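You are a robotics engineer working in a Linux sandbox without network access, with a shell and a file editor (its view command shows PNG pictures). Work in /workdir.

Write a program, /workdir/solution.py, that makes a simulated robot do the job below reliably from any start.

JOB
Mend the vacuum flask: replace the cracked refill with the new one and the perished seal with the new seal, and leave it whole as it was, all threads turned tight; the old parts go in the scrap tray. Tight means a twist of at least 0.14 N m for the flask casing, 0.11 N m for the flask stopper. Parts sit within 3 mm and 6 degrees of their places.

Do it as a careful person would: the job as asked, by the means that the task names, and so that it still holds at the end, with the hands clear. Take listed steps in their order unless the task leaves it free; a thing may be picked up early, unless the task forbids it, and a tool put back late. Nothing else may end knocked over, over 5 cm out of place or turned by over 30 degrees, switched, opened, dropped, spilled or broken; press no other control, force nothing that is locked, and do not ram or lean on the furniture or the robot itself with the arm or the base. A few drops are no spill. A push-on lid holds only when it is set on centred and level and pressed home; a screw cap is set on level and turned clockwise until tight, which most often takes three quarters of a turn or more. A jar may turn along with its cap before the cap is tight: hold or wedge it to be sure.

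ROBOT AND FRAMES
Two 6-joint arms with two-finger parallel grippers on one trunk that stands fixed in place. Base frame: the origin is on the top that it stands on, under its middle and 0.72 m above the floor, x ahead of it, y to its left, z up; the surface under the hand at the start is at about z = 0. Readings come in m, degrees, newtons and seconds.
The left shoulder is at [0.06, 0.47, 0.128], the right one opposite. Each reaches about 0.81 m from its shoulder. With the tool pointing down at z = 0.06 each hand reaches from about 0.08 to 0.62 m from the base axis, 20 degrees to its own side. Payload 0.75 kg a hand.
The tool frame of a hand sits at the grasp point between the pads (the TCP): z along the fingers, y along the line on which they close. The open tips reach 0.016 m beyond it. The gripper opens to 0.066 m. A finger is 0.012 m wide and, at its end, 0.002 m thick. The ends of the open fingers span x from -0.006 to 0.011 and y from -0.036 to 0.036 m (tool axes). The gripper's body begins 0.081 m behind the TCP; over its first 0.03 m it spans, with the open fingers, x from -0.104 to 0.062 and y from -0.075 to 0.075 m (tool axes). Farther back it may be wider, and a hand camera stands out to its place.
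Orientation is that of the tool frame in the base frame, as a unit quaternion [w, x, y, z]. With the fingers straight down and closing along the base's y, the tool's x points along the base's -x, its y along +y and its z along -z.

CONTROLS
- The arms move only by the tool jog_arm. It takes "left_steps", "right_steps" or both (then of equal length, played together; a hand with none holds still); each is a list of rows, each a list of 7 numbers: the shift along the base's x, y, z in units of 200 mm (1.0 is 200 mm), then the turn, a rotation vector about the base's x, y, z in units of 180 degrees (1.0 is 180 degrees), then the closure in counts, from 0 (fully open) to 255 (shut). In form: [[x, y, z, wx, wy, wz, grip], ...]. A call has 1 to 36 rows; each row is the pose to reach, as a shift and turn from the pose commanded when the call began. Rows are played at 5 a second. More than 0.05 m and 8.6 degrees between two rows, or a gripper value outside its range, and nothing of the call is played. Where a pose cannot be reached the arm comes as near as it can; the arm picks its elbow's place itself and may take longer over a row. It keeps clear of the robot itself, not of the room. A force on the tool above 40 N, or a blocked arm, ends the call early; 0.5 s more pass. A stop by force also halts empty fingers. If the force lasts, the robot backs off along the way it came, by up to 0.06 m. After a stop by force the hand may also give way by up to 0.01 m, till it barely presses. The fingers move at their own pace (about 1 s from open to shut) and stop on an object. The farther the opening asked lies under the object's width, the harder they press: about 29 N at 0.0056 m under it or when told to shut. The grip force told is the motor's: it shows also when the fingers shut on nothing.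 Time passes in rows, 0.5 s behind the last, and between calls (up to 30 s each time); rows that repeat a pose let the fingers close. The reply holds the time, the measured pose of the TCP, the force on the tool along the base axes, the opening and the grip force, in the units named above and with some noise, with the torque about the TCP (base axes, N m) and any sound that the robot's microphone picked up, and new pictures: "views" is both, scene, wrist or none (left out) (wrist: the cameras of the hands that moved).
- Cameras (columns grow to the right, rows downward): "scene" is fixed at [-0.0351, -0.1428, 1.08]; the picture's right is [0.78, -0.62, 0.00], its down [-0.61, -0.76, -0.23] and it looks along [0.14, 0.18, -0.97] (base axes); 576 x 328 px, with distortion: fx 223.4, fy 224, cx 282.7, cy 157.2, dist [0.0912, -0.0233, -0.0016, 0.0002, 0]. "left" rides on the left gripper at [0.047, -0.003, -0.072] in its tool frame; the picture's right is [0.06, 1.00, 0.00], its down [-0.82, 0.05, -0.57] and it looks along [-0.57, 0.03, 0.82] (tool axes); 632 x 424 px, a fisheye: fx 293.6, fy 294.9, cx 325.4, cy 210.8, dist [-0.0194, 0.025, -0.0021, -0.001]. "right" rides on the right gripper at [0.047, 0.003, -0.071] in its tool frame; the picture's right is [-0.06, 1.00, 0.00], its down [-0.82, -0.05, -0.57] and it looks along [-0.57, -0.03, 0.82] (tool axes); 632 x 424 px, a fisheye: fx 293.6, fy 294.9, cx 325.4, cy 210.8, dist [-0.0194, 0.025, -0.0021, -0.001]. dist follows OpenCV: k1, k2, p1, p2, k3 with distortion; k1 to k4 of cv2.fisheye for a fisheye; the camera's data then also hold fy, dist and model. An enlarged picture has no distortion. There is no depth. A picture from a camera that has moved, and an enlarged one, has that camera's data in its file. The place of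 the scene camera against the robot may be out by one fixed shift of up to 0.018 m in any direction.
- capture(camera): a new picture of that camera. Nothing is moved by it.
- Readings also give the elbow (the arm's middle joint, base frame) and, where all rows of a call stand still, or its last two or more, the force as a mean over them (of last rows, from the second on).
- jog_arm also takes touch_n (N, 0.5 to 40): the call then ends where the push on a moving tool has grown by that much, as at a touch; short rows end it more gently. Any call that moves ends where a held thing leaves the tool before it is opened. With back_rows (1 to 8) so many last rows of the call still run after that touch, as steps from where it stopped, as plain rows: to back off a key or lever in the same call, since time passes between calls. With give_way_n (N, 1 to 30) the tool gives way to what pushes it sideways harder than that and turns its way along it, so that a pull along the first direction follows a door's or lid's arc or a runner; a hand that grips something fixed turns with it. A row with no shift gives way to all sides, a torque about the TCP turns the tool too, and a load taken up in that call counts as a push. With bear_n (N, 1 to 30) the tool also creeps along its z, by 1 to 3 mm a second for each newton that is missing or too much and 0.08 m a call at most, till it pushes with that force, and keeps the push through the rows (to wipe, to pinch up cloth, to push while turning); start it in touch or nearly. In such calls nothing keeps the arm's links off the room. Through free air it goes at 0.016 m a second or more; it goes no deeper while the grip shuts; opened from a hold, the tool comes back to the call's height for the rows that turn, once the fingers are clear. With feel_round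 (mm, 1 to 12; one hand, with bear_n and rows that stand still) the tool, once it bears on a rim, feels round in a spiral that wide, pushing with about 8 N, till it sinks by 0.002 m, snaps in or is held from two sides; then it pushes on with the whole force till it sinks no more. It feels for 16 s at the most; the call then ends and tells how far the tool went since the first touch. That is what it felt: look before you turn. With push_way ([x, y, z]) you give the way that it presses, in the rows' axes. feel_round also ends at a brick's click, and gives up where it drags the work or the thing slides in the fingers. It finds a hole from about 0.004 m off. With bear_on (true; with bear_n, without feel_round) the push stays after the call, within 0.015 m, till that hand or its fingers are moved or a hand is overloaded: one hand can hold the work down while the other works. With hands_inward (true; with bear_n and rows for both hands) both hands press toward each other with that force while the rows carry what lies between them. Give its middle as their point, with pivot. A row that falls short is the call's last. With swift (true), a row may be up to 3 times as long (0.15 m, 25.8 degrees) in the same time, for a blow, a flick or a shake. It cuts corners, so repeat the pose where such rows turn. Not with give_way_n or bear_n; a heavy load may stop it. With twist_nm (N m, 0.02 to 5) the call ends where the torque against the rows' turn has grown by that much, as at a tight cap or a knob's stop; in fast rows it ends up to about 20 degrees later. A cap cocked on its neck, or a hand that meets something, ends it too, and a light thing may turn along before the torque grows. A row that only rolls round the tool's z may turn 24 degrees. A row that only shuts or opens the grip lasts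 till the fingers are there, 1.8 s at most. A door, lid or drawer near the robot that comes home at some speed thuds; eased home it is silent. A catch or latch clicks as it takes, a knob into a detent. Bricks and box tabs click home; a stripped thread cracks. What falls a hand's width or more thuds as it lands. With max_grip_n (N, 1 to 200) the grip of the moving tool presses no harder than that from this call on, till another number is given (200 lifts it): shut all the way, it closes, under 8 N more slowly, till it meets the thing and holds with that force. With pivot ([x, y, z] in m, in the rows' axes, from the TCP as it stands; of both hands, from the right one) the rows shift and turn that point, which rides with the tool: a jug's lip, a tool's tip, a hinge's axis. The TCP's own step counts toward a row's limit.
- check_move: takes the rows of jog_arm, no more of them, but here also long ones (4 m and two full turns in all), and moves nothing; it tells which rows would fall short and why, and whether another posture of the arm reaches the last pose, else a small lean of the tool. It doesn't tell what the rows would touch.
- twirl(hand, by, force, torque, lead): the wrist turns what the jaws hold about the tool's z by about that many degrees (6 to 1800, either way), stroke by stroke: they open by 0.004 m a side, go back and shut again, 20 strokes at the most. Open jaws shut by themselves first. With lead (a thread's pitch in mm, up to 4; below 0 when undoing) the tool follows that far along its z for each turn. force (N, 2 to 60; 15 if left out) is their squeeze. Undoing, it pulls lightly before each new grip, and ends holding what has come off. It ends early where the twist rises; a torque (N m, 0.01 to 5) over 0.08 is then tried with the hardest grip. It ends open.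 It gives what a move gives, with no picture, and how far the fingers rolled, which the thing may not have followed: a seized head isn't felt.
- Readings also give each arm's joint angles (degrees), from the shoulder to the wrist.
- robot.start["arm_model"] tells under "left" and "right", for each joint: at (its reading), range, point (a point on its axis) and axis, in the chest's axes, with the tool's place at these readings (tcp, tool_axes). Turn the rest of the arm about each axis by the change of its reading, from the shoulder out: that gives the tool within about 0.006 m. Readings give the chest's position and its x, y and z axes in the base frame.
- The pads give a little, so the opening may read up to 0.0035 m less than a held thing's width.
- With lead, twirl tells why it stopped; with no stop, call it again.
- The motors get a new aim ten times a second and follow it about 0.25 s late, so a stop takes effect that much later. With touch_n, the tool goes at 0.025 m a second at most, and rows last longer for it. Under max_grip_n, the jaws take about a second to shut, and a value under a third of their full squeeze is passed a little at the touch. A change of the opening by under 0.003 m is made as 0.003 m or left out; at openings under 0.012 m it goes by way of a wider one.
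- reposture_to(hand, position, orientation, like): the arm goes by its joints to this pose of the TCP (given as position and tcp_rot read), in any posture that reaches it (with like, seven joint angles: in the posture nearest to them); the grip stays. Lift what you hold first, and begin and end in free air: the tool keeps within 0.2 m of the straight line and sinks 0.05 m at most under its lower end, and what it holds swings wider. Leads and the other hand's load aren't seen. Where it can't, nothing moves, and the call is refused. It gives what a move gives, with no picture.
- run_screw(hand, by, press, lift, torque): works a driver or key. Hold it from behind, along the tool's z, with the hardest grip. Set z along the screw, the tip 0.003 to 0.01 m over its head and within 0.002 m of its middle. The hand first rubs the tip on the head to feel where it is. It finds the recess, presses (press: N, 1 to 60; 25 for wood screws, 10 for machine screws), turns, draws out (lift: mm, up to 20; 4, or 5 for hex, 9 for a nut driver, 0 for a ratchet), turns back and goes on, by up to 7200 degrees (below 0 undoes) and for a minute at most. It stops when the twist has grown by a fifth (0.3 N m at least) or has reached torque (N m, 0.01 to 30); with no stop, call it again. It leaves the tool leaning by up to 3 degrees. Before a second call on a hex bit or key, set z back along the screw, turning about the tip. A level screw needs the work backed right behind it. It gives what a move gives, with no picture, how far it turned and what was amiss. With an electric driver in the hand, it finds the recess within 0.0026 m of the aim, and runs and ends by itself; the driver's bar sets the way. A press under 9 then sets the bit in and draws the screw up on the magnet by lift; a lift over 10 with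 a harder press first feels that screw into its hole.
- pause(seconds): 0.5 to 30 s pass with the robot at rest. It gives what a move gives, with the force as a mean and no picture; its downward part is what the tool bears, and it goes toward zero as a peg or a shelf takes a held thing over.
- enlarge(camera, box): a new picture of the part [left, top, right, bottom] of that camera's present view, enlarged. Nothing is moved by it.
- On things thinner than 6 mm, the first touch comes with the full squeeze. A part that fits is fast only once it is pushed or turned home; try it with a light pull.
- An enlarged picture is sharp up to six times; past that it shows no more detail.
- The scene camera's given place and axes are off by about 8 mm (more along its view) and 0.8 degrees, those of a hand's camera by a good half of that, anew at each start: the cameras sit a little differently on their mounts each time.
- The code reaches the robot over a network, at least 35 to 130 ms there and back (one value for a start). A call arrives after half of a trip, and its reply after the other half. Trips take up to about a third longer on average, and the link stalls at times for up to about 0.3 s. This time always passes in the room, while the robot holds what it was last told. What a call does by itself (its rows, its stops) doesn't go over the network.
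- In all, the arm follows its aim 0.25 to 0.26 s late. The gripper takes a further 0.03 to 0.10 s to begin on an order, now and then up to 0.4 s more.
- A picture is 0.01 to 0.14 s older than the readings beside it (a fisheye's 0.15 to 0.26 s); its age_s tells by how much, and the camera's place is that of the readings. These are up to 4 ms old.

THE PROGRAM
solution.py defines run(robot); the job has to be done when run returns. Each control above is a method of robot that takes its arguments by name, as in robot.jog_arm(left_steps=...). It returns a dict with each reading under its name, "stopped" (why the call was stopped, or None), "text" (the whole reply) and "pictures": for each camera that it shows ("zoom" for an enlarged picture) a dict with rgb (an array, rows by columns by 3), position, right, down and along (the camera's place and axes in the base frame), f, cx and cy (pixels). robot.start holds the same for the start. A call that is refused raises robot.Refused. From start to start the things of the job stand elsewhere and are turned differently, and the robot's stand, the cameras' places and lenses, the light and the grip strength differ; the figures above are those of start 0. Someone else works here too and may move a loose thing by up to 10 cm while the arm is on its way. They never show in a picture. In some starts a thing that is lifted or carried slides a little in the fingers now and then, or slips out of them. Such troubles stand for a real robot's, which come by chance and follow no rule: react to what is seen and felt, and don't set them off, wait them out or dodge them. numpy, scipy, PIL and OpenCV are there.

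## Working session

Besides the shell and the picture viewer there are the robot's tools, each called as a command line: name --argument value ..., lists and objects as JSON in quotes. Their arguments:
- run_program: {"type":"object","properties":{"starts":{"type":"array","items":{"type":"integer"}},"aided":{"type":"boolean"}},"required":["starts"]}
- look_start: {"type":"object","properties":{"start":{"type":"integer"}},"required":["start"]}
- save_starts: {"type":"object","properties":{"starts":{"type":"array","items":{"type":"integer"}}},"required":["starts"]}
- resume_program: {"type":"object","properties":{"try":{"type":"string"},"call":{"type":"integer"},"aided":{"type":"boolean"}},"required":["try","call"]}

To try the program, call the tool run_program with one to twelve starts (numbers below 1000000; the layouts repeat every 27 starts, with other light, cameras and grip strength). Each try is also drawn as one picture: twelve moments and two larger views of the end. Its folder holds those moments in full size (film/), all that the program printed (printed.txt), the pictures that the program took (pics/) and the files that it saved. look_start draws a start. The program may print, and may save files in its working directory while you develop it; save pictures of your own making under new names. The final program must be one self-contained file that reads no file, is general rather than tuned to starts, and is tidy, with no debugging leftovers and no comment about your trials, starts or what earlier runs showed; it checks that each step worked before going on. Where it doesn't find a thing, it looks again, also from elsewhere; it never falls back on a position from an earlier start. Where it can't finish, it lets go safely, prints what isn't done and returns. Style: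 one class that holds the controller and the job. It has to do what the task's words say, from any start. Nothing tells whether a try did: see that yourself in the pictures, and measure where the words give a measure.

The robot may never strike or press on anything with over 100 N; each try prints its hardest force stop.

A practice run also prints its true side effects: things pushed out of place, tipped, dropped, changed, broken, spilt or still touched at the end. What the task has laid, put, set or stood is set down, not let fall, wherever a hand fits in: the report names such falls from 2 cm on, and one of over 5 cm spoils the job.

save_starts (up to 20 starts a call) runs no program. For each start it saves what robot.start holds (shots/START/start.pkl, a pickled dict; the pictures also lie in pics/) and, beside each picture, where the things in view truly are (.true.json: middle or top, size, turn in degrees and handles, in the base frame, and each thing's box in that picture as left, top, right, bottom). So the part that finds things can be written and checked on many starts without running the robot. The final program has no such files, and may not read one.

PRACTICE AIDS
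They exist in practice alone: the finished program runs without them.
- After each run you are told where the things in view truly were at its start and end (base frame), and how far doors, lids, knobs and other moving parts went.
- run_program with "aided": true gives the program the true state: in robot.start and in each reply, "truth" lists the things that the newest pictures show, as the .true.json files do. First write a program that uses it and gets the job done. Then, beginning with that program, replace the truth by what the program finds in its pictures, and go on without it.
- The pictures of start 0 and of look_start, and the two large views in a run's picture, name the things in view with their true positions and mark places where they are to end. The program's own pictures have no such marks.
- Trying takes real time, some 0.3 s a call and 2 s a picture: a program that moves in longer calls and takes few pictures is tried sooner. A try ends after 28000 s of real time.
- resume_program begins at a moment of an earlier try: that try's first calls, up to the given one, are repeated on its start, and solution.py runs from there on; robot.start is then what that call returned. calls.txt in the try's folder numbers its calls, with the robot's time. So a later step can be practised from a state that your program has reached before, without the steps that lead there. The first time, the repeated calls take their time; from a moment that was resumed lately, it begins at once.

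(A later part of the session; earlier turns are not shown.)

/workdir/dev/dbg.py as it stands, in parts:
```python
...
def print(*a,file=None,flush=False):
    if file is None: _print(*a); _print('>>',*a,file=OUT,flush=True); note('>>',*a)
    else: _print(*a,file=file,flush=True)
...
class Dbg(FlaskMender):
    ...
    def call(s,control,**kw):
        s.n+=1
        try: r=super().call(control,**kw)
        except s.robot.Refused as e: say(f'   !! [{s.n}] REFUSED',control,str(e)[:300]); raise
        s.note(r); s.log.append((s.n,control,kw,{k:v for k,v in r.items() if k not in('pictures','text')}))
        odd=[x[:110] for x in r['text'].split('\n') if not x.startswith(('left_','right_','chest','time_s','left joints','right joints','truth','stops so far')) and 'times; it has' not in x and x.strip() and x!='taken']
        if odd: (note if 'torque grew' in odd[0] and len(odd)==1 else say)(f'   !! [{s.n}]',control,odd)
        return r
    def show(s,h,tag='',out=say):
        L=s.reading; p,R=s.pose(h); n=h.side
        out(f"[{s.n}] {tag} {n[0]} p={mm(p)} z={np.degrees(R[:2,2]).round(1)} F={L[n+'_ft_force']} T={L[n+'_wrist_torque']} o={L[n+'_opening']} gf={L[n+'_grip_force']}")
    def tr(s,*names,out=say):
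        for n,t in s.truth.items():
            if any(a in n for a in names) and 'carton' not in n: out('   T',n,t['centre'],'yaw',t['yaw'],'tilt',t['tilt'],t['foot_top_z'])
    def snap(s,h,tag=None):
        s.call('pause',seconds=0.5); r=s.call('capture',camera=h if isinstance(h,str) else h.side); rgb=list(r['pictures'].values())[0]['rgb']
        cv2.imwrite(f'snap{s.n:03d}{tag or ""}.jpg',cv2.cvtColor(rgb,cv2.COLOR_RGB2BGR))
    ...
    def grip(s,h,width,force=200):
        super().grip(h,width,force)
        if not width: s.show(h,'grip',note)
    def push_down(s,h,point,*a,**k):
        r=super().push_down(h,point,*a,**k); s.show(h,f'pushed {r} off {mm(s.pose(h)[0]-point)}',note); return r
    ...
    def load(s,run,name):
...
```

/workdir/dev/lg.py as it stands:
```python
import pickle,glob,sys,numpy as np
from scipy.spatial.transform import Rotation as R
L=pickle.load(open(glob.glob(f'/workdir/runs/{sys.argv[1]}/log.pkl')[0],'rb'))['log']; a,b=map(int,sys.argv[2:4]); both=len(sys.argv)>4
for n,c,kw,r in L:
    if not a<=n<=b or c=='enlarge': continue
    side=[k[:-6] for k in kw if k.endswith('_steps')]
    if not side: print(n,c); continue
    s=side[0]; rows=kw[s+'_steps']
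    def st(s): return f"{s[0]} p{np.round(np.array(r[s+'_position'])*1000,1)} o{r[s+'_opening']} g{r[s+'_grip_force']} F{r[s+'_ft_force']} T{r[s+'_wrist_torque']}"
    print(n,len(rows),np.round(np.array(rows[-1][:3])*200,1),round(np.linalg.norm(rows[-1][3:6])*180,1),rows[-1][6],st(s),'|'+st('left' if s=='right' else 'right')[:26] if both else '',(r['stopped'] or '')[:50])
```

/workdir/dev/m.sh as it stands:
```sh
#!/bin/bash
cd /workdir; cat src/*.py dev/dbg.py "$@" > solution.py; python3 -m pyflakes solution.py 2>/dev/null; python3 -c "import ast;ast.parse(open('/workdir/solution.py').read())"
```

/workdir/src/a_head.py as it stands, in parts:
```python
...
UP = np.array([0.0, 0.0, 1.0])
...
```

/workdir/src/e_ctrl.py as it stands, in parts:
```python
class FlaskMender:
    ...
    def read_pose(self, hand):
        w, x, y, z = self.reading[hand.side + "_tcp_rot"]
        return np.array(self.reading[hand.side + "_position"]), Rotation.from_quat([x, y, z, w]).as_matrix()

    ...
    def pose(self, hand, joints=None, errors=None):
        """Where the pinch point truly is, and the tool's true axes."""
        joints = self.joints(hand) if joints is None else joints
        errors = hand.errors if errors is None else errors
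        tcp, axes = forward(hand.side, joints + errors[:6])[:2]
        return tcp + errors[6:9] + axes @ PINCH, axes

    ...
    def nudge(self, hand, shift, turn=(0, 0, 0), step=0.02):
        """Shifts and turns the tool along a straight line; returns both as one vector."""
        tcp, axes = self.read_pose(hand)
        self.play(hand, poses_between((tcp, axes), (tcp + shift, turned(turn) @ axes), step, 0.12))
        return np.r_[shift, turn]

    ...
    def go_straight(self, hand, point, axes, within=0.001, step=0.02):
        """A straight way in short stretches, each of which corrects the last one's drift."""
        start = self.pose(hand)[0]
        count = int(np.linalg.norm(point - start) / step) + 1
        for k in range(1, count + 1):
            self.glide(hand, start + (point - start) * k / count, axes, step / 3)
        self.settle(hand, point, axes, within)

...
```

```bash
cd /workdir; cat > dev/t_stuck.py <<'EOF'
def main(s):
    s.load('065_start411','scrap_old_refill'); s.n=474; h=s.holder; h.closure=170
    s.call('pause',seconds=0.5); p,ax=s.pose(h)
    def probe(tag):
        s.go_straight(h,p,ax,0.003,0.03); s.call('pause',seconds=0.5); print('after',tag); s.tr('perished')
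    # lower, roll about the tool axis
    s.go_straight(h,np.r_[p[:2],0.02],ax); s.push_down(h,np.r_[p[:2],0.0],ax,2,0.002); s.show(h); s.tr('perished')
    s.nudge(h,np.zeros(3),np.radians([0,0,20])); s.show(h); s.tr('perished')
    s.nudge(h,np.zeros(3),np.radians([0,0,-40])); s.show(h); s.tr('perished')
    probe('roll')
    s.go_straight(h,np.r_[p[:2],0.02],ax); s.push_down(h,np.r_[p[:2],0.0],ax,6,0.002); s.show(h); s.tr('perished')
    s.nudge(h,-0.003*UP); s.show(h); s.tr('perished')
    s.grip(h,0.034); s.show(h); s.tr('perished')
    probe('open pressed')
    tcp,a=s.read_pose(h)
    rows=[[0,0,z,0,0,0,h.closure] for z in (0.1,0.1,-0.08,-0.08,0.1,0.1,-0.08,-0.08,0,0)]
    s.call('jog_arm',left_steps=rows,swift=True,views='none'); probe('shake')
EOF
dev/m.sh dev/t_stuck.py; cat dev/dbg.py | head -120
```

```text
import pickle, os, time, traceback
np.set_printoptions(precision=4, suppress=True, linewidth=200)
OUT=open('out.txt','w'); LOG=open('more.txt','w')
def say(*a): print(*a,file=OUT,flush=True); note(*a)
_print=print
def note(*a): _print(*a,file=LOG,flush=True)
def print(*a,file=None,flush=False):
    if file is None: _print(*a); _print('>>',*a,file=OUT,flush=True); note('>>',*a)
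    else: _print(*a,file=file,flush=True)
def mm(v): return (np.asarray(v)*1000).round(1)
SHAPES=dict(FLASK=FLASK,CASING=CASING,REFILL=REFILL,NEW_SEAL=NEW_SEAL,OLD_SEAL=OLD_SEAL,SEALED=SEALED,UNSEALED=UNSEALED,FOOT=FOOT)
for _k,_v in SHAPES.items(): _v.key=_k
class Dbg(FlaskMender):
    skip=()
    def __init__(s,robot):
        s.n=0; s.k=0; s.truth={}; s.log=[]; s.fits=[]; s.quiet=False; s.was={}
        if 'left' not in (robot.start.get('pictures') or {}) or 'right' not in robot.start['pictures']: robot.start['pictures']=pickle.load(open('/workdir/shots/0/start.pkl','rb'))['pictures']
        super().__init__(robot); s.note(robot.start)
    def note(s,r):
        for t in r.get('truth') or []:
            if 'centre' in t:
                n=t['name']; old=s.truth.get(n); s.truth[n]=t
                if old and np.linalg.norm(np.subtract(old['centre'],t['centre']))>0.012 and not any(h.load and apart(s.pose(h)[0],np.array(t['centre']))<0.05 for h in s.hands): (say if n in('flask foot','scrap tray') or old['foot_top_z'][0]<0.003 else note)(f'   ~~ [{s.n}] {n} moved',old['centre'],t['centre'],'tilt',t['tilt'])
    def call(s,control,**kw):
        s.n+=1
        try: r=super().call(control,**kw)
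        except s.robot.Refused as e: say(f'   !! [{s.n}] REFUSED',control,str(e)[:300]); raise
        s.note(r); s.log.append((s.n,control,kw,{k:v for k,v in r.items() if k not in('pictures','text')}))
        odd=[x[:110] for x in r['text'].split('\n') if not x.startswith(('left_','right_','chest','time_s','left joints','right joints','truth','stops so far')) and 'times; it has' not in x and x.strip() and x!='taken']
        if odd: (note if 'torque grew' in odd[0] and len(odd)==1 else say)(f'   !! [{s.n}]',control,odd)
        return r
    def show(s,h,tag='',out=say):
        L=s.reading; p,R=s.pose(h); n=h.side
        out(f"[{s.n}] {tag} {n[0]} p={mm(p)} z={np.degrees(R[:2,2]).round(1)} F={L[n+'_ft_force']} T={L[n+'_wrist_torque']} o={L[n+'_opening']} gf={L[n+'_grip_force']}")
    def tr(s,*names,out=say):
        for n,t in s.truth.items():
            if any(a in n for a in names) and 'carton' not in n: out('   T',n,t['centre'],'yaw',t['yaw'],'tilt',t['tilt'],t['foot_top_z'])
    def snap(s,h,tag=None):
        s.call('pause',seconds=0.5); r=s.call('capture',camera=h if isinstance(h,str) else h.side); rgb=list(r['pictures'].values())[0]['rgb']
        cv2.imwrite(f'snap{s.n:03d}{tag or ""}.jpg',cv2.cvtColor(rgb,cv2.COLOR_RGB2BGR))
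    def keep(s,h,points,margin,tag):
        v=s.close_up(h,np.array(points),margin); cv2.imwrite(f'snap{s.n:03d}{tag}.jpg',cv2.cvtColor(v.rgb,cv2.COLOR_RGB2BGR)); s.fits.append(dict(name=tag,n=s.n,view=plain(v),truth=dict(s.truth))); return v
    def plan_route(s,hand,goal):
        c,g=super().plan_route(hand,goal)
        if g<0.012: (say if g<0.004 else note)(f'   [{s.n}] route {hand.side} gap {g*1000:.0f} to',mm(s.pose(hand,goal)[0]))
        return c,g
    def travel(s,hand,point,axes,*a,**k):
        if np.isnan(s.solve(hand,point,axes)).any(): say(f'   [{s.n}] first branch out',mm(point),np.degrees(inverse(hand.side,point-axes@PINCH-hand.errors[6:9],axes)-hand.errors[:6]).round())
        r=super().travel(hand,point,axes,*a,**k); d=np.degrees(s.joints(hand)-s.solve(hand,point,axes))
        if np.abs(d).max()>6: say(f'   [{s.n}] travel ended off',d.round(0),'at',np.degrees(s.joints(hand)).round(0))
        return r
    def casing_height(s):
        h=super().casing_height(); note(f'   [{s.n}] casing edge {h*1000:.1f}'); return h
    def grip(s,h,width,force=200):
        super().grip(h,width,force)
        if not width: s.show(h,'grip',note)
    def push_down(s,h,point,*a,**k):
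        r=super().push_down(h,point,*a,**k); s.show(h,f'pushed {r} off {mm(s.pose(h)[0]-point)}',note); return r
    def press_top(s,*a):
        r=super().press_top(*a); note(f'   [{s.n}] proud',mm(r)); return r
    def overview(s,h):
        v=super().overview(h); s.lastview=v
        if s.worker: s.fits.append(dict(name='over',n=s.n,view=plain(v),truth=dict(s.truth))); cv2.imwrite(f'snap{s.n:03d}.jpg',cv2.cvtColor(v.rgb,cv2.COLOR_RGB2BGR))
        return v
    def place_tray(s,*a):
        super().place_tray(*a); t=s.truth.get('scrap tray'); e=mm(s.tray.place[:2]-t['centre'][:2]) if t else np.zeros(2)
        (say if np.abs(e).max()>20 else note)(f'   [{s.n}] tray merit {s.tray.merit:.2f} err',e,t and (s.tray.bearing-t['yaw'])%180-90)
    def debug_slid(s,view,hand,found):
        b,a=s.load_pose(hand); (say if np.linalg.norm(found.base-b)>0.005 or found.merit<1.2 else note)(f'   [{s.n}] slid? {hand.load.shape.key} best {found.share:.2f} {found.rim_share:.2f} {found.merit:.2f} off',mm(found.base-b),'swing %.0f'%np.degrees(np.arccos(min(1,a@found.axis))))
        s.fits.append(dict(name='slid'+hand.load.shape.key,n=s.n,view=plain(view),base=found.base,axis=found.axis,place=b,truth=dict(s.truth),pose=s.pose(hand),load=(hand.load.base,hand.load.axis)))
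    def debug_middle(s,view,found):
        m=found.base+found.axis*(FLASK.grip-found.base[2]); (say if found.share<0.65 else note)(f'   [{s.n}] middle {found.share:.2f} off',mm(m-s.flask.place)[:2],'base z',mm(found.base[2]),'tilt',np.degrees(found.axis[:2]).round(1),'hand',mm(s.pose(s.worker)[0]-m))
    def debug_neck(s,base,axis): note(f'   [{s.n}] on neck',mm(base-s.flask.place-SEAL_SEAT*UP),np.degrees(axis[:2]).round(1)); s.tr('new seal','new refill',out=note)
    def debug_stage(s,view,thing,shares):
        (note if shares[0]>shares[1]+0.15 and thing is s.seal else say)(f'   [{s.n}] stage {thing.name}',np.round(shares,2)); cv2.imwrite(f'snap{s.n:03d}.jpg',cv2.cvtColor(view.rgb,cv2.COLOR_RGB2BGR))
    def debug_fallen(s,thing,fits): say(f'   [{s.n}] fallen',[(round(f.share,2),mm(f.middle).round().tolist(),round(bearing_of(f.axis))) for f in fits])
    def debug_twists(s,t): note('   twists',t)
    def debug_trouble(s):
        note(traceback.format_exc()); say(f'   [{s.n}] at',' < '.join(f.name for f in traceback.extract_tb(__import__('sys').exc_info()[2])[:0:-1] if f.name!='require'))
        for h in s.hands: s.show(h,out=note)
        s.tr('flask','refill','seal',out=note); s.troubles=getattr(s,'troubles',0)+1
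        if s.troubles>MAXTROUBLE: raise KeyboardInterrupt
    def debug_peak(s,thing,place,merit): note(f'   peak {thing.name}',mm(place),round(merit,2))
    def debug_surprise(s,x):
        if x>12 and not s.quiet: (say if x>25 else note)(f'      [{s.n}] surprise {x:.0f}')
    def debug_fit(s,view,thing,found,shape=None):
        s.quiet=view.fisheye is not None
        if s.quiet: return
        s.k+=1; im=cv2.cvtColor(view.rgb,cv2.COLOR_RGB2BGR).copy(); shape=shape or thing.shape
        for p in project(view,outline(view,shape,found.base,found.axis)[0]): cv2.circle(im,(int(p[0]*8),int(p[1]*8)),9,(0,255,0),-1,cv2.LINE_AA,3)
        cv2.imwrite(f'fit{s.n:03d}.jpg',im); h=shape.height
        (say if found.share<0.66 else note)(f'   [{s.n}] fit {view.hand.side[0]} {shape.key} {found.share:.2f} off',mm(found.base+found.axis*h-thing.place-UP*h),'tilt',np.degrees(found.axis[:2]).round(1))
        s.fits.append(dict(name=shape.key,n=s.n,view=plain(view),base=found.base,axis=found.axis,place=thing.place.copy(),truth=dict(s.truth)))
    def debug_load(s,view,carrier,found):
        b,a=s.load_pose(carrier); shape=carrier.load.shape; im=cv2.cvtColor(view.rgb,cv2.COLOR_RGB2BGR).copy()
        for p in project(view,outline(view,shape,found.base,found.axis)[0]): cv2.circle(im,(int(p[0]*8),int(p[1]*8)),9,(0,255,0),-1,cv2.LINE_AA,3)
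        cv2.imwrite(f'fit{s.n:03d}.jpg',im)
        (say if view.hand is not carrier and (found.share<0.7 or np.linalg.norm(found.base-b)>0.005) else note)(f'   [{s.n}] load {view.hand.side[0]} sees {shape.key} {found.share:.2f} {found.rim_share:.2f} off',mm(found.base-b),'tilt',np.degrees(found.axis[:2]).round(1),'was',np.degrees(a[:2]).round(1))
        s.fits.append(dict(name='load'+shape.key,n=s.n,view=plain(view),base=found.base,axis=found.axis,place=b,truth=dict(s.truth)))
    def save(s,name):
        d={k:v for k,v in vars(s).items() if k not in('robot','log','fits','reading','skip','lastview','troubles','play')}
        pickle.dump(d,open(f'state_{name}.pkl','wb')); note(f'== saved {name} at call {s.n} t={s.reading["time_s"]}'); s.marks=getattr(s,'marks',[])+[f'{name[:14]} {s.n}']
    def load(s,run,name):
        import glob
        vars(s).update(pickle.load(open(glob.glob(f'/workdir/runs/{run}/state_{name}.pkl')[0],'rb'))); s.marks=[]; s.in_trouble=False
        for h in s.hands:
            h.errors=s.belief[h.slots[0]:h.slots[-1]+1]
            if h.load: h.load.shape=SHAPES[h.load.shape.key]
        for t in s.things: t.place=s.belief[t.slots[0]:t.slots[-1]+1]; t.shape=SHAPES[t.shape.key]; t.stage=dict((a,c) for a,b,c in THINGS)[t.name]; t.lying=getattr(t,'lying',None)
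        for a,b in (('side','tray_side'),('closed','closed_height'),('rest','holder_rest')):
            if s.work and hasattr(s.work,a): setattr(s,b,getattr(s.work,a))
        for v in s.overviews:
            if not hasattr(v,'table_colour'): v.table_colour=v.hand.table_colour
        s.skip=name
    def attempt(s,step,*a):
        if s.skip:
            if step.__name__==s.skip: s.skip=()
            return True
        r=super().attempt(step,*a)
```

resume_program --try "065_start411" --call 474 --aided true

```text
start 411: the program ran to its end; ended at 684 s after 36 calls; force stops 0; side effects: none; picture: runs/067_start411/film.png
truly, at the start (base frame, m): flask foot middle [0.261, -0.201, 0.018], turned -80.0 degrees; new refill middle [0.036, -0.119, 0.073], turned 7.0 degrees; new seal middle [0.146, -0.128, 0.006], turned 79.0 degrees; flask casing middle [0.261, -0.201, 0.103], turned -80.0 degrees; flask cup middle [0.261, -0.201, 0.179], turned -80.0 degrees; scrap tray top [0.052, 0.253, 0.004], turned -110.0 degrees; leaflet middle [0.371, 0.253, 0.133], turned -105.0 degrees; mug middle [0.5, -0.32, 0.048], turned 110.0 degrees; carton of flask cups middle [0.49, -0.55, 0.045], turned -85.0 degrees
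truly, at the end (base frame, m): flask foot middle [0.263, -0.202, 0.018], turned -84.0 degrees; new refill middle [0.036, -0.119, 0.073], turned 7.0 degrees; new seal middle [0.097, -0.217, 0.006], turned -154.0 degrees; flask casing middle [0.186, -0.252, 0.079], turned -148.0 degrees; flask cup middle [0.186, -0.252, 0.155], turned -148.0 degrees; cracked refill middle [0.067, 0.271, 0.028], turned -107.0 degrees; perished seal middle [0.052, 0.219, 0.01], turned -139.0 degrees; scrap tray top [0.056, 0.252, 0.004], turned -110.0 degrees; scrap tray middle [0.056, 0.252, 0.015], turned -110.0 degrees; leaflet middle [0.371, 0.253, 0.133], turned -105.0 degrees; mug middle [0.5, -0.32, 0.048], turned 110.0 degrees; carton of flask cups middle [0.49, -0.55, 0.045], turned -85.0 degrees
after roll
after open pressed
after shake
```

```bash
cd /workdir; cat runs/067_start411/out.txt
```

```text
[486]  l p=[ 25.4 228.4   6.9] z=[-0.6 -0.1] F=[0.7, -1.9, 9.4] T=[-0.03, -0.18, -0.02] o=0.0217 gf=0.1
   T perished seal [0.32, -0.292, 0.006] yaw 70.0 tilt 0 [0.0, 0.012]
   !! [487] jog_arm ['left hand out of reach, approached as far as the arm can: row 3 (row 3: joint 6 at its end (1 is at the should']
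[487]  l p=[ 26.2 226.9   7.2] z=[-1.6 -0.8] F=[-2.0, -5.7, 5.4] T=[0.09, -0.09, -0.1] o=0.0217 gf=0.1
   T perished seal [0.32, -0.292, 0.006] yaw 70.0 tilt 0 [0.0, 0.012]
[488]  l p=[ 30.6 233.6   5.8] z=[-0.5  2.3] F=[2.9, 4.9, 6.9] T=[-0.18, -0.01, 0.04] o=0.0217 gf=0.7
   T perished seal [0.32, -0.292, 0.006] yaw 70.0 tilt 0 [0.0, 0.012]
>> after roll
   T perished seal [0.32, -0.292, 0.006] yaw 70.0 tilt 0 [0.0, 0.012]
[502]  l p=[ 25.7 229.3   5.5] z=[-0.3  0.1] F=[-0.8, -0.9, 5.2] T=[-0.07, -0.08, -0.03] o=0.0217 gf=0.1
   T perished seal [0.32, -0.292, 0.006] yaw 70.0 tilt 0 [0.0, 0.012]
[503]  l p=[ 25.7 229.3   5.5] z=[-0.3  0.1] F=[-0.8, 1.0, 12.4] T=[0.12, -0.17, 0.01] o=0.0217 gf=0.1
   T perished seal [0.32, -0.292, 0.006] yaw 70.0 tilt 0 [0.0, 0.012]
[504]  l p=[ 24.4 229.2   5.3] z=[-0.5 -0. ] F=[-1.8, 1.4, 14.0] T=[0.09, -0.19, 0.03] o=0.0331 gf=0.2
   T perished seal [0.32, -0.292, 0.006] yaw 70.0 tilt 0 [0.0, 0.012]
>> after open pressed
   T perished seal [0.32, -0.292, 0.006] yaw 70.0 tilt 0 [0.0, 0.012]
>> after shake
   T perished seal [0.32, -0.292, 0.006] yaw 70.0 tilt 0 [0.0, 0.012]
|  | calls 510 t 684.1
```

```bash
cd /workdir; cat > dev/t_stuck.py <<'EOF'
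def main(s):
    s.load('065_start411','scrap_old_refill'); s.n=474; h=s.holder; h.closure=170
    s.snap(h); p,ax=s.pose(h)
    def probe(tag):
        s.go_straight(h,p,ax,0.003,0.03); s.call('pause',seconds=0.5); print('after',tag); s.tr('perished')
    s.go_straight(h,np.r_[p[:2],0.02],ax); s.tr('perished'); s.push_down(h,np.r_[p[:2],0.0],ax,2,0.002); s.show(h); s.tr('perished')
    probe('touch')
    s.go_straight(h,np.r_[p[:2],0.02],ax); s.push_down(h,np.r_[p[:2],0.0],ax,2,0.002); s.show(h); s.tr('perished')
    s.nudge(h,np.zeros(3),np.radians([0,0,-20])); s.show(h); s.tr('perished')
    probe('roll')
EOF
dev/m.sh dev/t_stuck.py
```

```text
(no output)
```

resume_program --try "065_start411" --call 474 --aided true

```text
start 411: the program ran to its end; ended at 675 s after 30 calls; force stops 0; side effects: none; picture: runs/068_start411/film.png
truly, at the start (base frame, m): flask foot middle [0.261, -0.201, 0.018], turned -80.0 degrees; new refill middle [0.036, -0.119, 0.073], turned 7.0 degrees; new seal middle [0.146, -0.128, 0.006], turned 79.0 degrees; flask casing middle [0.261, -0.201, 0.103], turned -80.0 degrees; flask cup middle [0.261, -0.201, 0.179], turned -80.0 degrees; scrap tray top [0.052, 0.253, 0.004], turned -110.0 degrees; leaflet middle [0.371, 0.253, 0.133], turned -105.0 degrees; mug middle [0.5, -0.32, 0.048], turned 110.0 degrees; carton of flask cups middle [0.49, -0.55, 0.045], turned -85.0 degrees
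truly, at the end (base frame, m): flask foot middle [0.263, -0.202, 0.018], turned -84.0 degrees; new refill middle [0.036, -0.119, 0.073], turned 7.0 degrees; new seal middle [0.097, -0.217, 0.006], turned -154.0 degrees; flask casing middle [0.186, -0.252, 0.079], turned -148.0 degrees; flask cup middle [0.186, -0.252, 0.155], turned -148.0 degrees; cracked refill middle [0.063, 0.273, 0.028], turned -107.0 degrees; perished seal middle [0.046, 0.218, 0.01], turned -139.0 degrees; scrap tray top [0.051, 0.254, 0.004], turned -110.0 degrees; scrap tray middle [0.051, 0.254, 0.015], turned -110.0 degrees; leaflet middle [0.371, 0.253, 0.133], turned -105.0 degrees; mug middle [0.5, -0.32, 0.048], turned 110.0 degrees; carton of flask cups middle [0.49, -0.55, 0.045], turned -85.0 degrees
after touch
after roll
```

```bash
cd /workdir; cat runs/068_start411/out.txt; python3 dev/lg.py 068_start411 474 520 | cut -c1-200
```

```text
   ~~ [475] perished seal moved [0.32, -0.292, 0.006] [0.051, 0.216, 0.041] tilt 0
   T perished seal [0.051, 0.216, 0.018] yaw -137.0 tilt 0 [0.012, 0.024]
[487]  l p=[ 25.7 228.7   6.7] z=[-0.5  0.1] F=[0.1, 0.5, 5.4] T=[-0.11, -0.09, -0.05] o=0.0217 gf=0.5
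   T perished seal [0.05, 0.216, 0.01] yaw -138.0 tilt 0 [0.004, 0.016]
>> after touch
   T perished seal [0.049, 0.221, 0.01] yaw -138.0 tilt 0 [0.004, 0.016]
[500]  l p=[ 25.8 231.7   6.9] z=[-0.4  0.9] F=[-0.4, 1.1, 0.1] T=[-0.09, 0.04, 0.03] o=0.0217 gf=0.1
   T perished seal [0.048, 0.219, 0.01] yaw -138.0 tilt 0 [0.004, 0.016]
[501]  l p=[ 27.3 233.9   5.6] z=[0.2 1.9] F=[1.9, 5.0, 4.3] T=[-0.16, 0.01, 0.07] o=0.0217 gf=0.3
   T perished seal [0.046, 0.219, 0.01] yaw -138.0 tilt 0 [0.004, 0.016]
>> after roll
   T perished seal [0.046, 0.218, 0.01] yaw -139.0 tilt 0 [0.004, 0.016]
|  | calls 504 t 674.9
475 pause
476 capture
477 3 [  0.4   1.  -14.8] 0.8 170 l p[ 27.4 225.3  51.6] o0.0217 g0.0 F[0.3, -1.3, 2.6] T[0.12, -0.04, -0.03]  
478 3 [  0.8   4.1 -15.7] 1.2 170 l p[ 28.7 229.   35.5] o0.0217 g0.1 F[-0.3, -0.9, 2.9] T[0.11, -0.03, 0.02]  
479 1 [-1.1  0.4 -1.9] 0.5 170 l p[ 27.5 229.8  32.4] o0.0217 g0.0 F[0.7, -0.3, 1.4] T[0.12, -0.03, -0.04]  
480 1 [ 1.5 -0.5 -2.1] 0.7 170 l p[ 28.1 228.8  31.8] o0.0217 g0.0 F[0.2, 0.0, 1.4] T[0.06, 0.04, 0.03]  
481 1 [ 0.3  0.5 -2. ] 0.5 170 l p[ 28.4 228.9  28.9] o0.0217 g0.1 F[0.7, -0.9, 1.9] T[0.14, -0.01, -0.01]  
482 1 [ 0.2  0.3 -1.9] 1.2 170 l p[ 28.3 229.   27.5] o0.0217 g0.1 F[-0.8, -0.4, 2.6] T[0.12, -0.06, -0.02]  
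483 1 [ 0.5  0.3 -2. ] 0.3 170 l p[ 29.1 229.1  24.9] o0.0217 g0.1 F[0.4, -1.0, 2.9] T[0.09, 0.0, -0.03]  
484 1 [-1.5  0.3 -2. ] 0.4 170 l p[ 28.9 229.1  23.4] o0.0217 g0.5 F[0.7, -1.2, 3.1] T[0.12, -0.07, -0.03]  
485 1 [-0.3  0.1 -2. ] 0.4 170 l p[ 28.9 229.   22.9] o0.0217 g0.3 F[1.1, 2.0, 11.8] T[0.12, -0.1, 0.07]  
486 1 [ 0.   0.  -2.5] 0.0 170 l p[ 28.9 228.2  22.7] o0.0217 g0.1 F[1.1, 5.5, 19.6] T[0.15, -0.25, 0.09]  
487 1 [ 0.2 -0.1  3.6] 0.4 170 l p[ 28.8 228.3  22.7] o0.0217 g0.5 F[0.1, 0.5, 5.4] T[-0.11, -0.09, -0.05]  
488 3 [-0.8 -1.7 19.9] 0.5 170 l p[ 28.1 234.7  35.1] o0.0217 g0.1 F[-0.3, -0.1, -2.8] T[-0.13, 0.01, 0.04]  
489 3 [-0.4 -5.1 24. ] 1.4 170 l p[ 26.8 229.   59.5] o0.0217 g0.0 F[0.0, 0.0, -3.2] T[-0.06, 0.05, 0.02]  
490 pause
491 3 [  1.    3.9 -17.3] 1.1 170 l p[ 27.3 226.7  50. ] o0.0217 g0.2 F[0.3, -0.1, 2.1] T[0.15, -0.01, 0.0]  
492 3 [  0.9   2.7 -14.1] 0.4 170 l p[ 28.3 229.5  35.7] o0.0217 g0.1 F[0.1, -1.0, 2.3] T[0.09, 0.01, -0.03]  
493 1 [-0.1 -0.1 -2. ] 0.7 170 l p[ 28.2 229.8  33.6] o0.0217 g0.2 F[-0.3, -0.6, 1.7] T[0.09, -0.02, -0.02]  
494 1 [-0.1 -0.5 -2. ] 0.5 170 l p[ 28.5 229.1  31. ] o0.0217 g0.0 F[0.6, -0.8, 2.1] T[0.04, -0.01, -0.02]  
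495 1 [-0.2  0.3 -2. ] 0.3 170 l p[ 28.5 229.3  29.8] o0.0217 g0.1 F[0.8, -0.4, 2.4] T[0.08, 0.03, -0.06]  
496 1 [-0.1  0.  -2. ] 0.2 170 l p[ 28.7 229.4  27.8] o0.0217 g0.1 F[0.3, -0.4, 2.4] T[0.12, -0.05, 0.0]  
497 1 [-0.2 -0.1 -2. ] 0.2 170 l p[ 28.7 229.6  25.5] o0.0217 g0.0 F[-0.3, 0.1, 1.7] T[0.13, -0.03, -0.05]  
498 1 [-0.1 -0.3 -2. ] 0.4 170 l p[ 28.5 229.3  23.4] o0.0217 g0.2 F[0.8, 1.5, 7.1] T[0.05, -0.07, 0.05]  
499 1 [ 0.2 -0.1 -2. ] 0.3 170 l p[ 28.7 228.3  22.9] o0.0217 g0.1 F[0.3, 2.3, 11.8] T[-0.02, -0.12, 0.03]  
500 1 [-0.1  0.3  3.2] 0.2 170 l p[ 28.7 231.1  22.9] o0.0217 g0.1 F[-0.4, 1.1, 0.1] T[-0.09, 0.04, 0.03]  
501 3 [0. 0. 0.] 20.0 170 l p[ 30.1 233.   21.6] o0.0217 g0.3 F[1.9, 5.0, 4.3] T[-0.16, 0.01, 0.07]  
502 3 [-1.1 -2.7 22. ] 19.4 170 l p[ 28.2 231.7  39.1] o0.0217 g0.1 F[-0.1, -0.2, -4.1] T[-0.12, -0.03, 0.04]  
503 3 [-0.8 -2.1 20. ] 0.8 170 l p[ 27.  229.6  58.6] o0.0217 g0.1 F[0.3, -0.2, -3.3] T[-0.07, 0.01, -0.01]  
504 pause
```

```bash
cd /workdir; sed -n 120,160p dev/dbg.py; cat dev/ws.py dev/x21.py dev/ed.py dev/o.sh; cat src/d_map.py
```

```text
        r=super().attempt(step,*a)
        if r: s.save(step.__name__); s.tr('flask','refill','seal',out=note)
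        if step.__name__==UNTIL: raise KeyboardInterrupt
        return r
    def dump(s): pickle.dump(dict(log=s.log,fits=s.fits),open('log.pkl','wb')); say('| '+', '.join(getattr(s,'marks',[])),'| calls',s.n,'t',s.reading['time_s'])
def plain(v): return {k:(x.side if k=='hand' else None if k=='load' else x) for k,x in vars(v).items()}
MAXTROUBLE=4; UNTIL=None
def run(robot):
    s=Dbg(robot)
    try: main(s)
    except KeyboardInterrupt: pass
    except Exception: say(traceback.format_exc()[-900:])
    s.dump()
FAULTS=[]
def with_faults(s):
    """FAULTS: list of dict(name, when(s,hand,base), mode)"""
    orig=s.play
    def play(hand,poses,closure=None,**o):
        f=next((f for f in FAULTS if hand.load and hand.load.thing.name==f['name']),None)
        if f and closure is None and len(poses):
            q=s.joints(hand)
            for k,(p,a) in enumerate(poses):
                j=inverse(hand.side,p,a,q[3]); pt,ax=s.pose(hand,j); base=pt+ax@hand.load.base
                if f['when'](s,hand,base):
                    FAULTS.remove(f); tcp,axes=s.read_pose(hand); part=[x for pair in zip([(tcp,axes),*poses[:k+3]],poses[:k+3]) for x in poses_between(*pair,0.048,0.145)][-36:]
                    w=closure_for(min(WIDEST,s.opening(hand)+0.012))
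                    rows=[[*((p-tcp)/0.2).tolist(),*(turn_between(axes,a)/np.pi).tolist(),SHUT if i<len(part)-3 else w] for i,(p,a) in enumerate(part)]
                    s.call('jog_arm',**{hand.side+'_steps':rows},views='none'); s.call('pause',seconds=1.0); orig(hand,[s.read_pose(hand)],SHUT)
                    say(f'   [{s.n}] FAULT dropped {f["name"]} at',mm(base)); s.call('capture',camera='scene'); s.tr(f['name'].split()[-1],'cup')
                    raise RuntimeError('the held thing left the tool')
        return orig(hand,poses,closure,**o)
    s.play=play

def knock(s,h,t,bearing,far=0.075):
    ax=attitude(bearing_of(t.place-SHOULDER[h.side])); p=t.place+UP*(t.shape.height-0.025)-toward(bearing)*(t.shape.radius+0.03)
    s.grip(h,0); s.travel(h,p+0.07*UP,ax); s.glide(h,p,ax); s.nudge(h,toward(bearing)*(0.03+far),step=0.01); s.nudge(h,0.08*UP); s.grip(h,WIDEST); s.call('capture',camera='scene'); say(f'[{s.n}] knocked'); s.tr(t.name.split()[-1],'cup')
from off import *
import glob,sys
def state(run,name='look_around'):
    d=pickle.load(open(glob.glob(f'/workdir/runs/{run}/state_{name}.pkl')[0],'rb'))
    s=FlaskMender.__new__(FlaskMender); vars(s).update(d)
    SH=dict(FLASK=FLASK,CASING=CASING,REFILL=REFILL,NEW_SEAL=NEW_SEAL,OLD_SEAL=OLD_SEAL,SEALED=SEALED,UNSEALED=UNSEALED,FOOT=FOOT)
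    for h in s.hands:
        h.errors=s.belief[h.slots[0]:h.slots[-1]+1]
        if h.load: h.load.shape=SH[h.load.shape.key]
    for t in s.things: t.place=s.belief[t.slots[0]:t.slots[-1]+1]; t.shape=SH[t.shape.key]
    s.q={h.side:s.solve(h,np.array([0.22,0.4*(1 if h.side=='left' else -1),SAFE_HEIGHT]),attitude(-90*(1 if h.side=='left' else -1))) for h in s.hands}
    s.joints=lambda h:s.q[h.side]; s.random=np.random.default_rng(0)
    return s
def draw(s,marks=()):
    im=np.zeros(MAP_SHAPE+(3,),np.uint8); im[s.off_table>0]=(90,60,40); im[s.bare]=(200,150,100); im[s.clutter==0]=(0,0,200)
    pts=map_points(); im[np.abs(gap_to_tray(s.tray,pts))<0.003]=0; im[apart(pts,SHAFT_FOOT)<POST_RADIUS]=60
    for sh in SHOULDER.values(): im[apart(pts,sh)<0.105]=60
    for t in s.things:
        if t.standing: im[apart(pts,t.place)<t.shape.radius]=255
    for m in marks: im[np.abs(apart(pts,m)-0.03)<0.002]=(0,255,0)
    return im[::-1,::-1].copy()
if __name__=='__main__':
    ims=[]
    for run in sys.argv[1:]:
        s=state(run); w=s.choose_work_spot(); print(run,mm(w.spot),w.bearing.round(),round(w.risk,2)); ims.append(draw(s,[w.spot]))
        spots=s.free_spots(s.flask); spots=spots[(spots[:,0]>0.08)&(s.reach_of(s.worker, spots) < 0.55) & (s.reach_of(s.holder, spots) < 0.8)]
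        offsets=np.arange(-52.5,53,7.5); bearings=bearing_of(spots - SHOULDER[s.holder.side])[:, None] + offsets
        rs=[s.risk(*pose,ignore=s.things,others=[]) for pose in s.poses_at_work(spots[:,None],bearings)]
        tot=rs[0].max(0)+rs[1].max(0)
        for k in np.argsort(tot.min(1))[:4]:
            j=tot[k].argmin(); print('  ',mm(spots[k]),offsets[j],rs[0][:,k,j].round(1),rs[1][:,k,j].round(1))
    cv2.imwrite('/workdir/v/m.png',np.hstack(ims))
def recolour(s,view):
    points = map_points()[s.bare][::7]; points = points[in_sight(view, points)]
    view.table_colour = usual_colour([view], points[np.argsort(apart(points, view.eye))[:1500]])
from ws import *
for d in sorted(glob.glob('/workdir/runs/06[135]_start*')+glob.glob('/workdir/runs/058_start*')):
    run=d.split('/')[-1]
    try: s=state(run,'scrap_old_seal')
    except Exception as e: continue
    T=s.truth; t=T['scrap tray']; c=np.array(t['centre'])*[1,1,0]; u=toward(s.tray.bearing+90)*s.tray_side if hasattr(s,'tray_side') else toward(s.tray.bearing+90)*s.work.side; v=toward(s.tray.bearing)
    s0=state(run,'look_around')
    f=lambda p:(round((np.array(p)-c)@u*1000),round((np.array(p)-c)@v*1000))
    print(run,'first',f(s0.tray.place),'used',f(s.tray.place),'db',round((s.tray.bearing-t['yaw'])%180-90),'refill',f(T['cracked refill']['centre']),'seal',f(T['perished seal']['centre']),round(s.tray.merit,2))
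print(t)
def sub(f,a,b):
    f='/workdir/src/'+f if '/' not in f else f
    s=open(f).read(); assert s.count(a)==1,(f,s.count(a),a); open(f,'w').write(s.replace(a,b))
def cut(f,start,end,new):
    f='/workdir/src/'+f if '/' not in f else f
    s=open(f).read(); i=s.index(start); j=s.index(end,i+1) if end else len(s); open(f,'w').write(s[:i]+new+s[j:])
A,B,C,D,E,F,G='a_head.py b_parts.py c_geom.py d_map.py e_ctrl.py f_plan.py g_skills.py'.split()
#!/bin/bash
# brief logs of a batch
cd /workdir; for d in runs/$1_start*; do echo "#### ${d##*/}"; grep -v "^>> The \(casing is tight\|flask is mended\)\|surprise" $d/out.txt | cut -c1-${2:-170}; done


# ---- Maps of the table ----

NEARBY = grid(*[np.arange(-64, 65) * MAP_CELL] * 2)


def map_points(height=0.0):
    return grid(*(MAP_CORNER[i] + MAP_CELL * np.arange(MAP_SHAPE[i]) for i in (0, 1)), height)


def on_map(values, points):
    cells = np.rint(np.nan_to_num(points[..., :2] - MAP_CORNER) / MAP_CELL).astype(int)
    cells = np.clip(cells, 0, np.array(MAP_SHAPE) - 1)
    return values[cells[..., 0], cells[..., 1]]


def ring_kernel(inner, outer):
    steps = np.arange(-int(outer / MAP_CELL) - 1, int(outer / MAP_CELL) + 2) * MAP_CELL
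    radius = np.hypot(steps, steps[:, None])
    weights = np.clip(np.minimum(radius - inner if inner else 1, outer - radius) / MAP_CELL + 0.5, 0, 1)
    return (weights / weights.sum()).astype(np.float32)


def ring_mean(values, inner, outer):
    return cv2.filter2D(values.astype(np.float32), -1, ring_kernel(inner, outer))


def usual_colour(views, points):
    colours = [sample(view.rgb, project(view, points[None]))[0, in_sight(view, points)] for view in views]
    return np.median(np.vstack(colours), 0)


def tone(view, name):
    """One quality of each pixel, judged against the colour of the table."""
    relative = np.log((cv2.GaussianBlur(view.rgb.astype(np.float32), (0, 0), 0.7) + 4) / (view.table_colour + 4))
    light = relative.mean(-1)
    if name == "not table":
        return 1 - tone(view, "table")
    if name == "table":
        red, green, blue = np.moveaxis(cv2.GaussianBlur(relative - light[..., None], (0, 0), 1.5), -1, 0)
        alike = (blue - red > -0.12) & (np.abs(green) < 0.07) & (light > -0.75) & (light < 0.35)
        return cv2.erode(alike.astype(np.float32), np.ones((3, 3)))
    return {"light": np.clip(light, -1, 0), "pale": np.clip(2 * relative[..., 0], 0, 1),
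            "warm": np.clip(relative[..., 0] - relative[..., 2], 0, 1),
            "brown": np.clip(2 * (relative[..., 0] - relative[..., 2] - 0.45), 0, 1),
            "red": np.clip(2 * (relative[..., 0] - relative[..., 1] - 0.5), 0, 1)}[name].astype(np.float32)


def from_above(view, name, height):
    """A tone of the view laid out on the map at some height, and where the view shows that well."""
    points = map_points(height)
    seen = unit(view.eye - points)[..., 2] > (0.25 if name == "red" or height > 0.15 else 0.48)
    seen[seen] = in_sight(view, points[seen])
    return sample(tone(view, name), project(view, points)) * seen, seen


def merged(views, name, height):
    """The mean of a tone on the map over several views; zero where none of them shows it."""
    layers, seen = np.swapaxes([from_above(view, name, height) for view in views], 0, 1)
    return (layers.sum(0) / (seen.sum(0) + 0.3)).astype(np.float32)


def likeness(views, shape):
    """For each place on the map, how much the views agree that such a part stands there."""
    votes, counts = np.zeros((2, len(shape.marks)) + MAP_SHAPE)
    for view in views:
        layers = {key: from_above(view, *key) for key in {mark[:2] for mark in shape.marks}}
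        for k, (name, height, *rings) in enumerate(shape.marks):
            values, seen = layers[name, height]
            shown = [ring_mean(seen, *ring) for ring in rings]
            more, less = (ring_mean(values, *ring) / (share + 1e-6) for ring, share in zip(rings, shown))
            usable = np.minimum(*shown) > 0.6
            votes[k] += usable * np.clip(more - less, -0.1, 0.6)
            counts[k] += usable
    return (votes / (counts + 2)).min(0)


def peaks(values, count):
    """The places of the highest few hills on a map, the highest first."""
    values, points = values.copy(), map_points()
    for _ in range(count):
        cell = np.unravel_index(values.argmax(), MAP_SHAPE)
        yield points[cell], values[cell]
        values[np.linalg.norm(points - points[cell], axis=-1) < 0.05] = -1


def gap_to_rectangle(points, bearing, size):
    """The distance of points in plan from the edge of a rectangle about the origin; below zero inside it."""
    local = np.abs(points @ about(2, np.radians(bearing)))[..., :2] - np.asarray(size) / 2
    return np.linalg.norm(np.maximum(local, 0), axis=-1) + np.minimum(local.max(-1), 0)


def gap_to_tray(tray, points):
    return gap_to_rectangle(points - tray.place, tray.bearing, TRAY_SIZE)


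def rectangles(values, size, bearings):
    """For each bearing and place, how much higher the values are within a rectangle than just round it."""
    merits = []
    for bearing in bearings:
        gap = gap_to_rectangle(NEARBY, bearing, size)
        inside, outside = gap < 0, (gap > 0.003) & (gap < 0.02)
        kernel = inside / inside.sum() - outside / outside.sum()
        merits.append(cv2.filter2D(values, -1, kernel.astype(np.float32)))
    return np.array(merits)


def find_tray(views, allowed):
    """The rectangle of the tray's size whose rim is dark against the table round it and its own floor."""
    light, best = merged(views, "light", TRAY_RIM - 0.004), Record(merit=-1)
    for bearing in range(-90, 90, 3):
        gap, local = gap_to_rectangle(NEARBY, bearing, TRAY_SIZE), NEARBY @ about(2, np.radians(bearing))
        sides = np.argmax(np.concatenate([local[..., :2], -local[..., :2]], -1) - np.tile(TRAY_SIZE / 2, 2), -1)
        rim, outside, inside = np.abs(gap + 0.003) < 0.004, np.abs(gap - 0.014) < 0.007, np.abs(gap + 0.025) < 0.008
        contrasts = []
        for side in range(4):
            zones = [zone & (sides == side) for zone in (rim, outside, inside)]
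            kernel = sum(weight * zone / zone.sum() for weight, zone in zip((-1, 0.6, 0.4), zones))
            contrasts.append(cv2.filter2D(light, -1, kernel.astype(np.float32)))
        merit = (np.mean(contrasts, 0) + np.min(contrasts, 0)) / 2 * allowed
        if merit.max() > best.merit:
            best = Record(place=next(peaks(merit, 1))[0], bearing=bearing, merit=merit.max())
    return best
```

```bash
cd /workdir; cat src/f_plan.py
```

```text
    # ---- Planning ----

    def risk(self, hand, points, axes, **options):
        """The risk of poses: that of their least clearance, and more for awkward postures."""
        joints = self.solve(hand, points, axes)
        near_limit = np.maximum(1 - np.minimum(joints - JOINT_LOW, JOINT_HIGH - joints).min(-1) / 0.1, 0)
        straight_wrist = np.maximum(1 - np.abs(joints[..., 4]) / 0.26, 0)
        behind_post = (points[..., 0] < 0) & (points[..., 1] * SHOULDER[hand.side][1] < 0)
        risk = risk_of(self.clearance(hand, joints, **options)) + near_limit ** 2 + 10 * straight_wrist ** 2
        return np.nan_to_num(risk + 100 * behind_post, nan=1e6)

    @staticmethod
    def way_in(thing, axes):
        """The places of the pinch for a first look at a standing thing, for a close one, and for the grip."""
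        shape = thing.shape
        grip = thing.place + UP * shape.grip + axes @ shape.aside
        over = grip + UP * (shape.height - shape.grip + shape.aside[2] + HOVER)
        return over + 0.015 * UP + shape.stand_back * np.cross(UP, axes[..., 1]), over, grip

    def plan_pick(self, hand, thing, dips=(90,), ignore=(), others=None):
        """The attitude in which the hand best looks at a thing from above and takes it, with its risk."""
        offsets, slopes = np.array([(offset, dip) for dip in dips for offset in
                                    (range(-180, 180, 10) if dip == 90 else range(-30, 31, 10))]).T
        bearings = bearing_of(thing.place - SHOULDER[hand.side]) + offsets + 180 * (slopes > 90)
        axes = attitude(bearings, slopes)
        risks = self.risk(hand, np.stack(self.way_in(thing, axes)), axes, ignore=[thing, *ignore], others=others).max(0)
        best = np.argmin(risks + 4e-4 * np.abs(offsets) + 0.01 * (90 - slopes))
        return Record(axes=axes[best], dip=slopes[best], risk=risks[best] + 0.01 * (max(dips) - slopes[best]))

    def reach_of(self, hand, points):
        return apart(points, SHOULDER[hand.side])

    def free_spots(self, thing):
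        """Places on the table where a thing can stand."""
        spots, radius = map_points()[::6, ::6].reshape(-1, 3), thing.shape.radius
        room = np.minimum(on_map(self.off_table, spots), self.room_at(spots + 0.005 * UP, [thing]))
        return spots[(room > radius + 0.025) & (spots[:, 0] > -0.06)]

    def poses_at_work(self, spot, bearing):
        """Per hand, the places of the pinch and the attitudes that the work on a spot takes."""
        holds = [(spot + UP * (hold.height + up) - toward(bearing) * back, attitude(bearing, hold.dip))
                 for hold in (FOOT_HOLD, REFILL_HOLD) for back, up in SIDE_WAY[::-1]]
        spot = np.broadcast_to(spot, holds[0][0].shape)
        turns = [(spot + UP * height, attitude(bearing + 180 + way * STROKE / 2))
                 for height, way in ((FLASK.grip, -1), (FLASK.grip, 1), (FLASK.grip, 0), (LIFTED, 0))]
        return [(hand, *map(np.array, zip(*poses))) for hand, poses in ((self.holder, holds), (self.worker, turns))]

    def waiting(self):
        """The parts that are to go on the foot, in their order."""
        return [self.refill, self.seal] + [self.casing] * (self.flask.shape is not FLASK or self.casing.standing)

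    def waiting_risks(self, work):
        """By name, for the parts that wait on the table: the risk that they are in the way or hard to take."""
        holder, worker = (self.balls(hand, self.solve(hand, points, axes))
                          for hand, points, axes in self.poses_at_work(work.spot, work.bearing))
        reserved, risks, gone = np.vstack([*holder, *worker]), {}, []
        for thing in self.waiting():
            if thing.standing:
                gaps = gap_to_cylinder(reserved[:, :3], thing.place, thing.shape.radius, thing.shape.height)
                plan = self.plan_pick(self.worker, thing, ignore=gone, others=holder[0])
                risks[thing.name] = plan.risk + risk_of((gaps - reserved[:, 3]).min())
                gone.append(thing)
        return risks

    def hindrance(self):
        return sum(self.waiting_risks(self.work).values())

    def choose_work_spot(self):
        """Where to work on the flask, and from which bearing the holder comes. With a bare refill it stays put."""
        start, spots = self.flask.place.copy(), self.free_spots(self.flask)
        in_reach = (self.reach_of(self.worker, spots) < 0.45) & (self.reach_of(self.holder, spots) < 0.76)
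        spots = np.vstack([start, spots[in_reach & (self.flask.shape is FLASK or self.flask.shape is FOOT)]])
        offsets = np.arange(-52.5, 53, 7.5)
        bearings = bearing_of(spots - SHOULDER[self.holder.side])[:, None] + offsets
        poses = self.poses_at_work(spots[:, None], bearings)
        cleared, as_it_is = (sum(self.risk(*pose, ignore=ignore, others=[]).max(0) for pose in poses)
                             for ignore in (self.things, [self.flask]))
        carrying = np.r_[0, 0.4 * MOVING_RISK + 0.3 * np.linalg.norm(spots[1:] - start, axis=1)]
        cleared += carrying[:, None] + 0.004 * np.abs(offsets)
        least = np.minimum(as_it_is + carrying[:, None] + 0.004 * np.abs(offsets), cleared + MOVING_RISK)
        best = Record(risk=np.inf)
        for k in np.argsort(least.min(1))[:250]:
            if least[k].min() >= best.risk:
                break
            work = Record(spot=spots[k], bearing=bearings[k, least[k].argmin()], risk=cleared[k, least[k].argmin()])
            self.flask.place[:] = work.spot
            risks = self.waiting_risks(work)
            work.risk += sum(min(risks[thing.name], self.moving_risk(thing)) for thing in self.waiting())
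            best = min(best, work, key=lambda choice: choice.risk)
        self.flask.place[:] = start
        return best

    def moving_risk(self, thing):
        return MOVING_RISK + self.plan_pick(self.worker, thing, ANY_DIP, others=[]).risk

    def choose_spot(self, hand, near, rate, good=0.0):
        """A free spot for the load: near, and of little risk for the hand and by a rating that is good at best."""
        thing, dip = hand.load.thing, self.load_dip(hand)
        spots, before = self.free_spots(thing), (thing.place.copy(), thing.standing)
        spots = spots[self.reach_of(hand, spots) < (0.55 if dip == 90 else 0.7)]
        best, thing.standing = Record(risk=np.inf), True
        for spot in spots[np.argsort(apart(spots, near))][:700]:
            carrying = 2 * apart(spot, near)
            if best.risk < good + carrying:
                break
            thing.place[:] = spot
            plan = self.plan_pick(hand, thing, [dip])
            plan.risk, plan.spot = plan.risk + carrying, spot
            if plan.risk + good < best.risk:
                plan.risk += rate()
                best = min(best, plan, key=lambda choice: choice.risk)
        thing.place[:], thing.standing = before
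        self.require(best.risk < good + 30, f"there is no room to set the {thing.name} down")
        return best

    def plan_tray(self, aside, turn, dip):
        """The holder's best attitude over a spot so far beside the tray's long axis, about so far turned from it."""
        spot = self.tray.place + aside * toward(self.tray.bearing + 90) + TRAY_FLOOR * UP
        offsets = np.array([0, 8, -8, 16, -16] * 2)
        axes = attitude(self.tray.bearing + turn + offsets + np.repeat([0, 180], 5), dip)
        risks = self.risk(self.holder, spot + 0.05 * UP + np.zeros((10, 3)), axes, others=[]) + 0.01 * np.abs(offsets)
        return Record(spot=spot, axes=axes[risks.argmin()], risk=risks.min())
```

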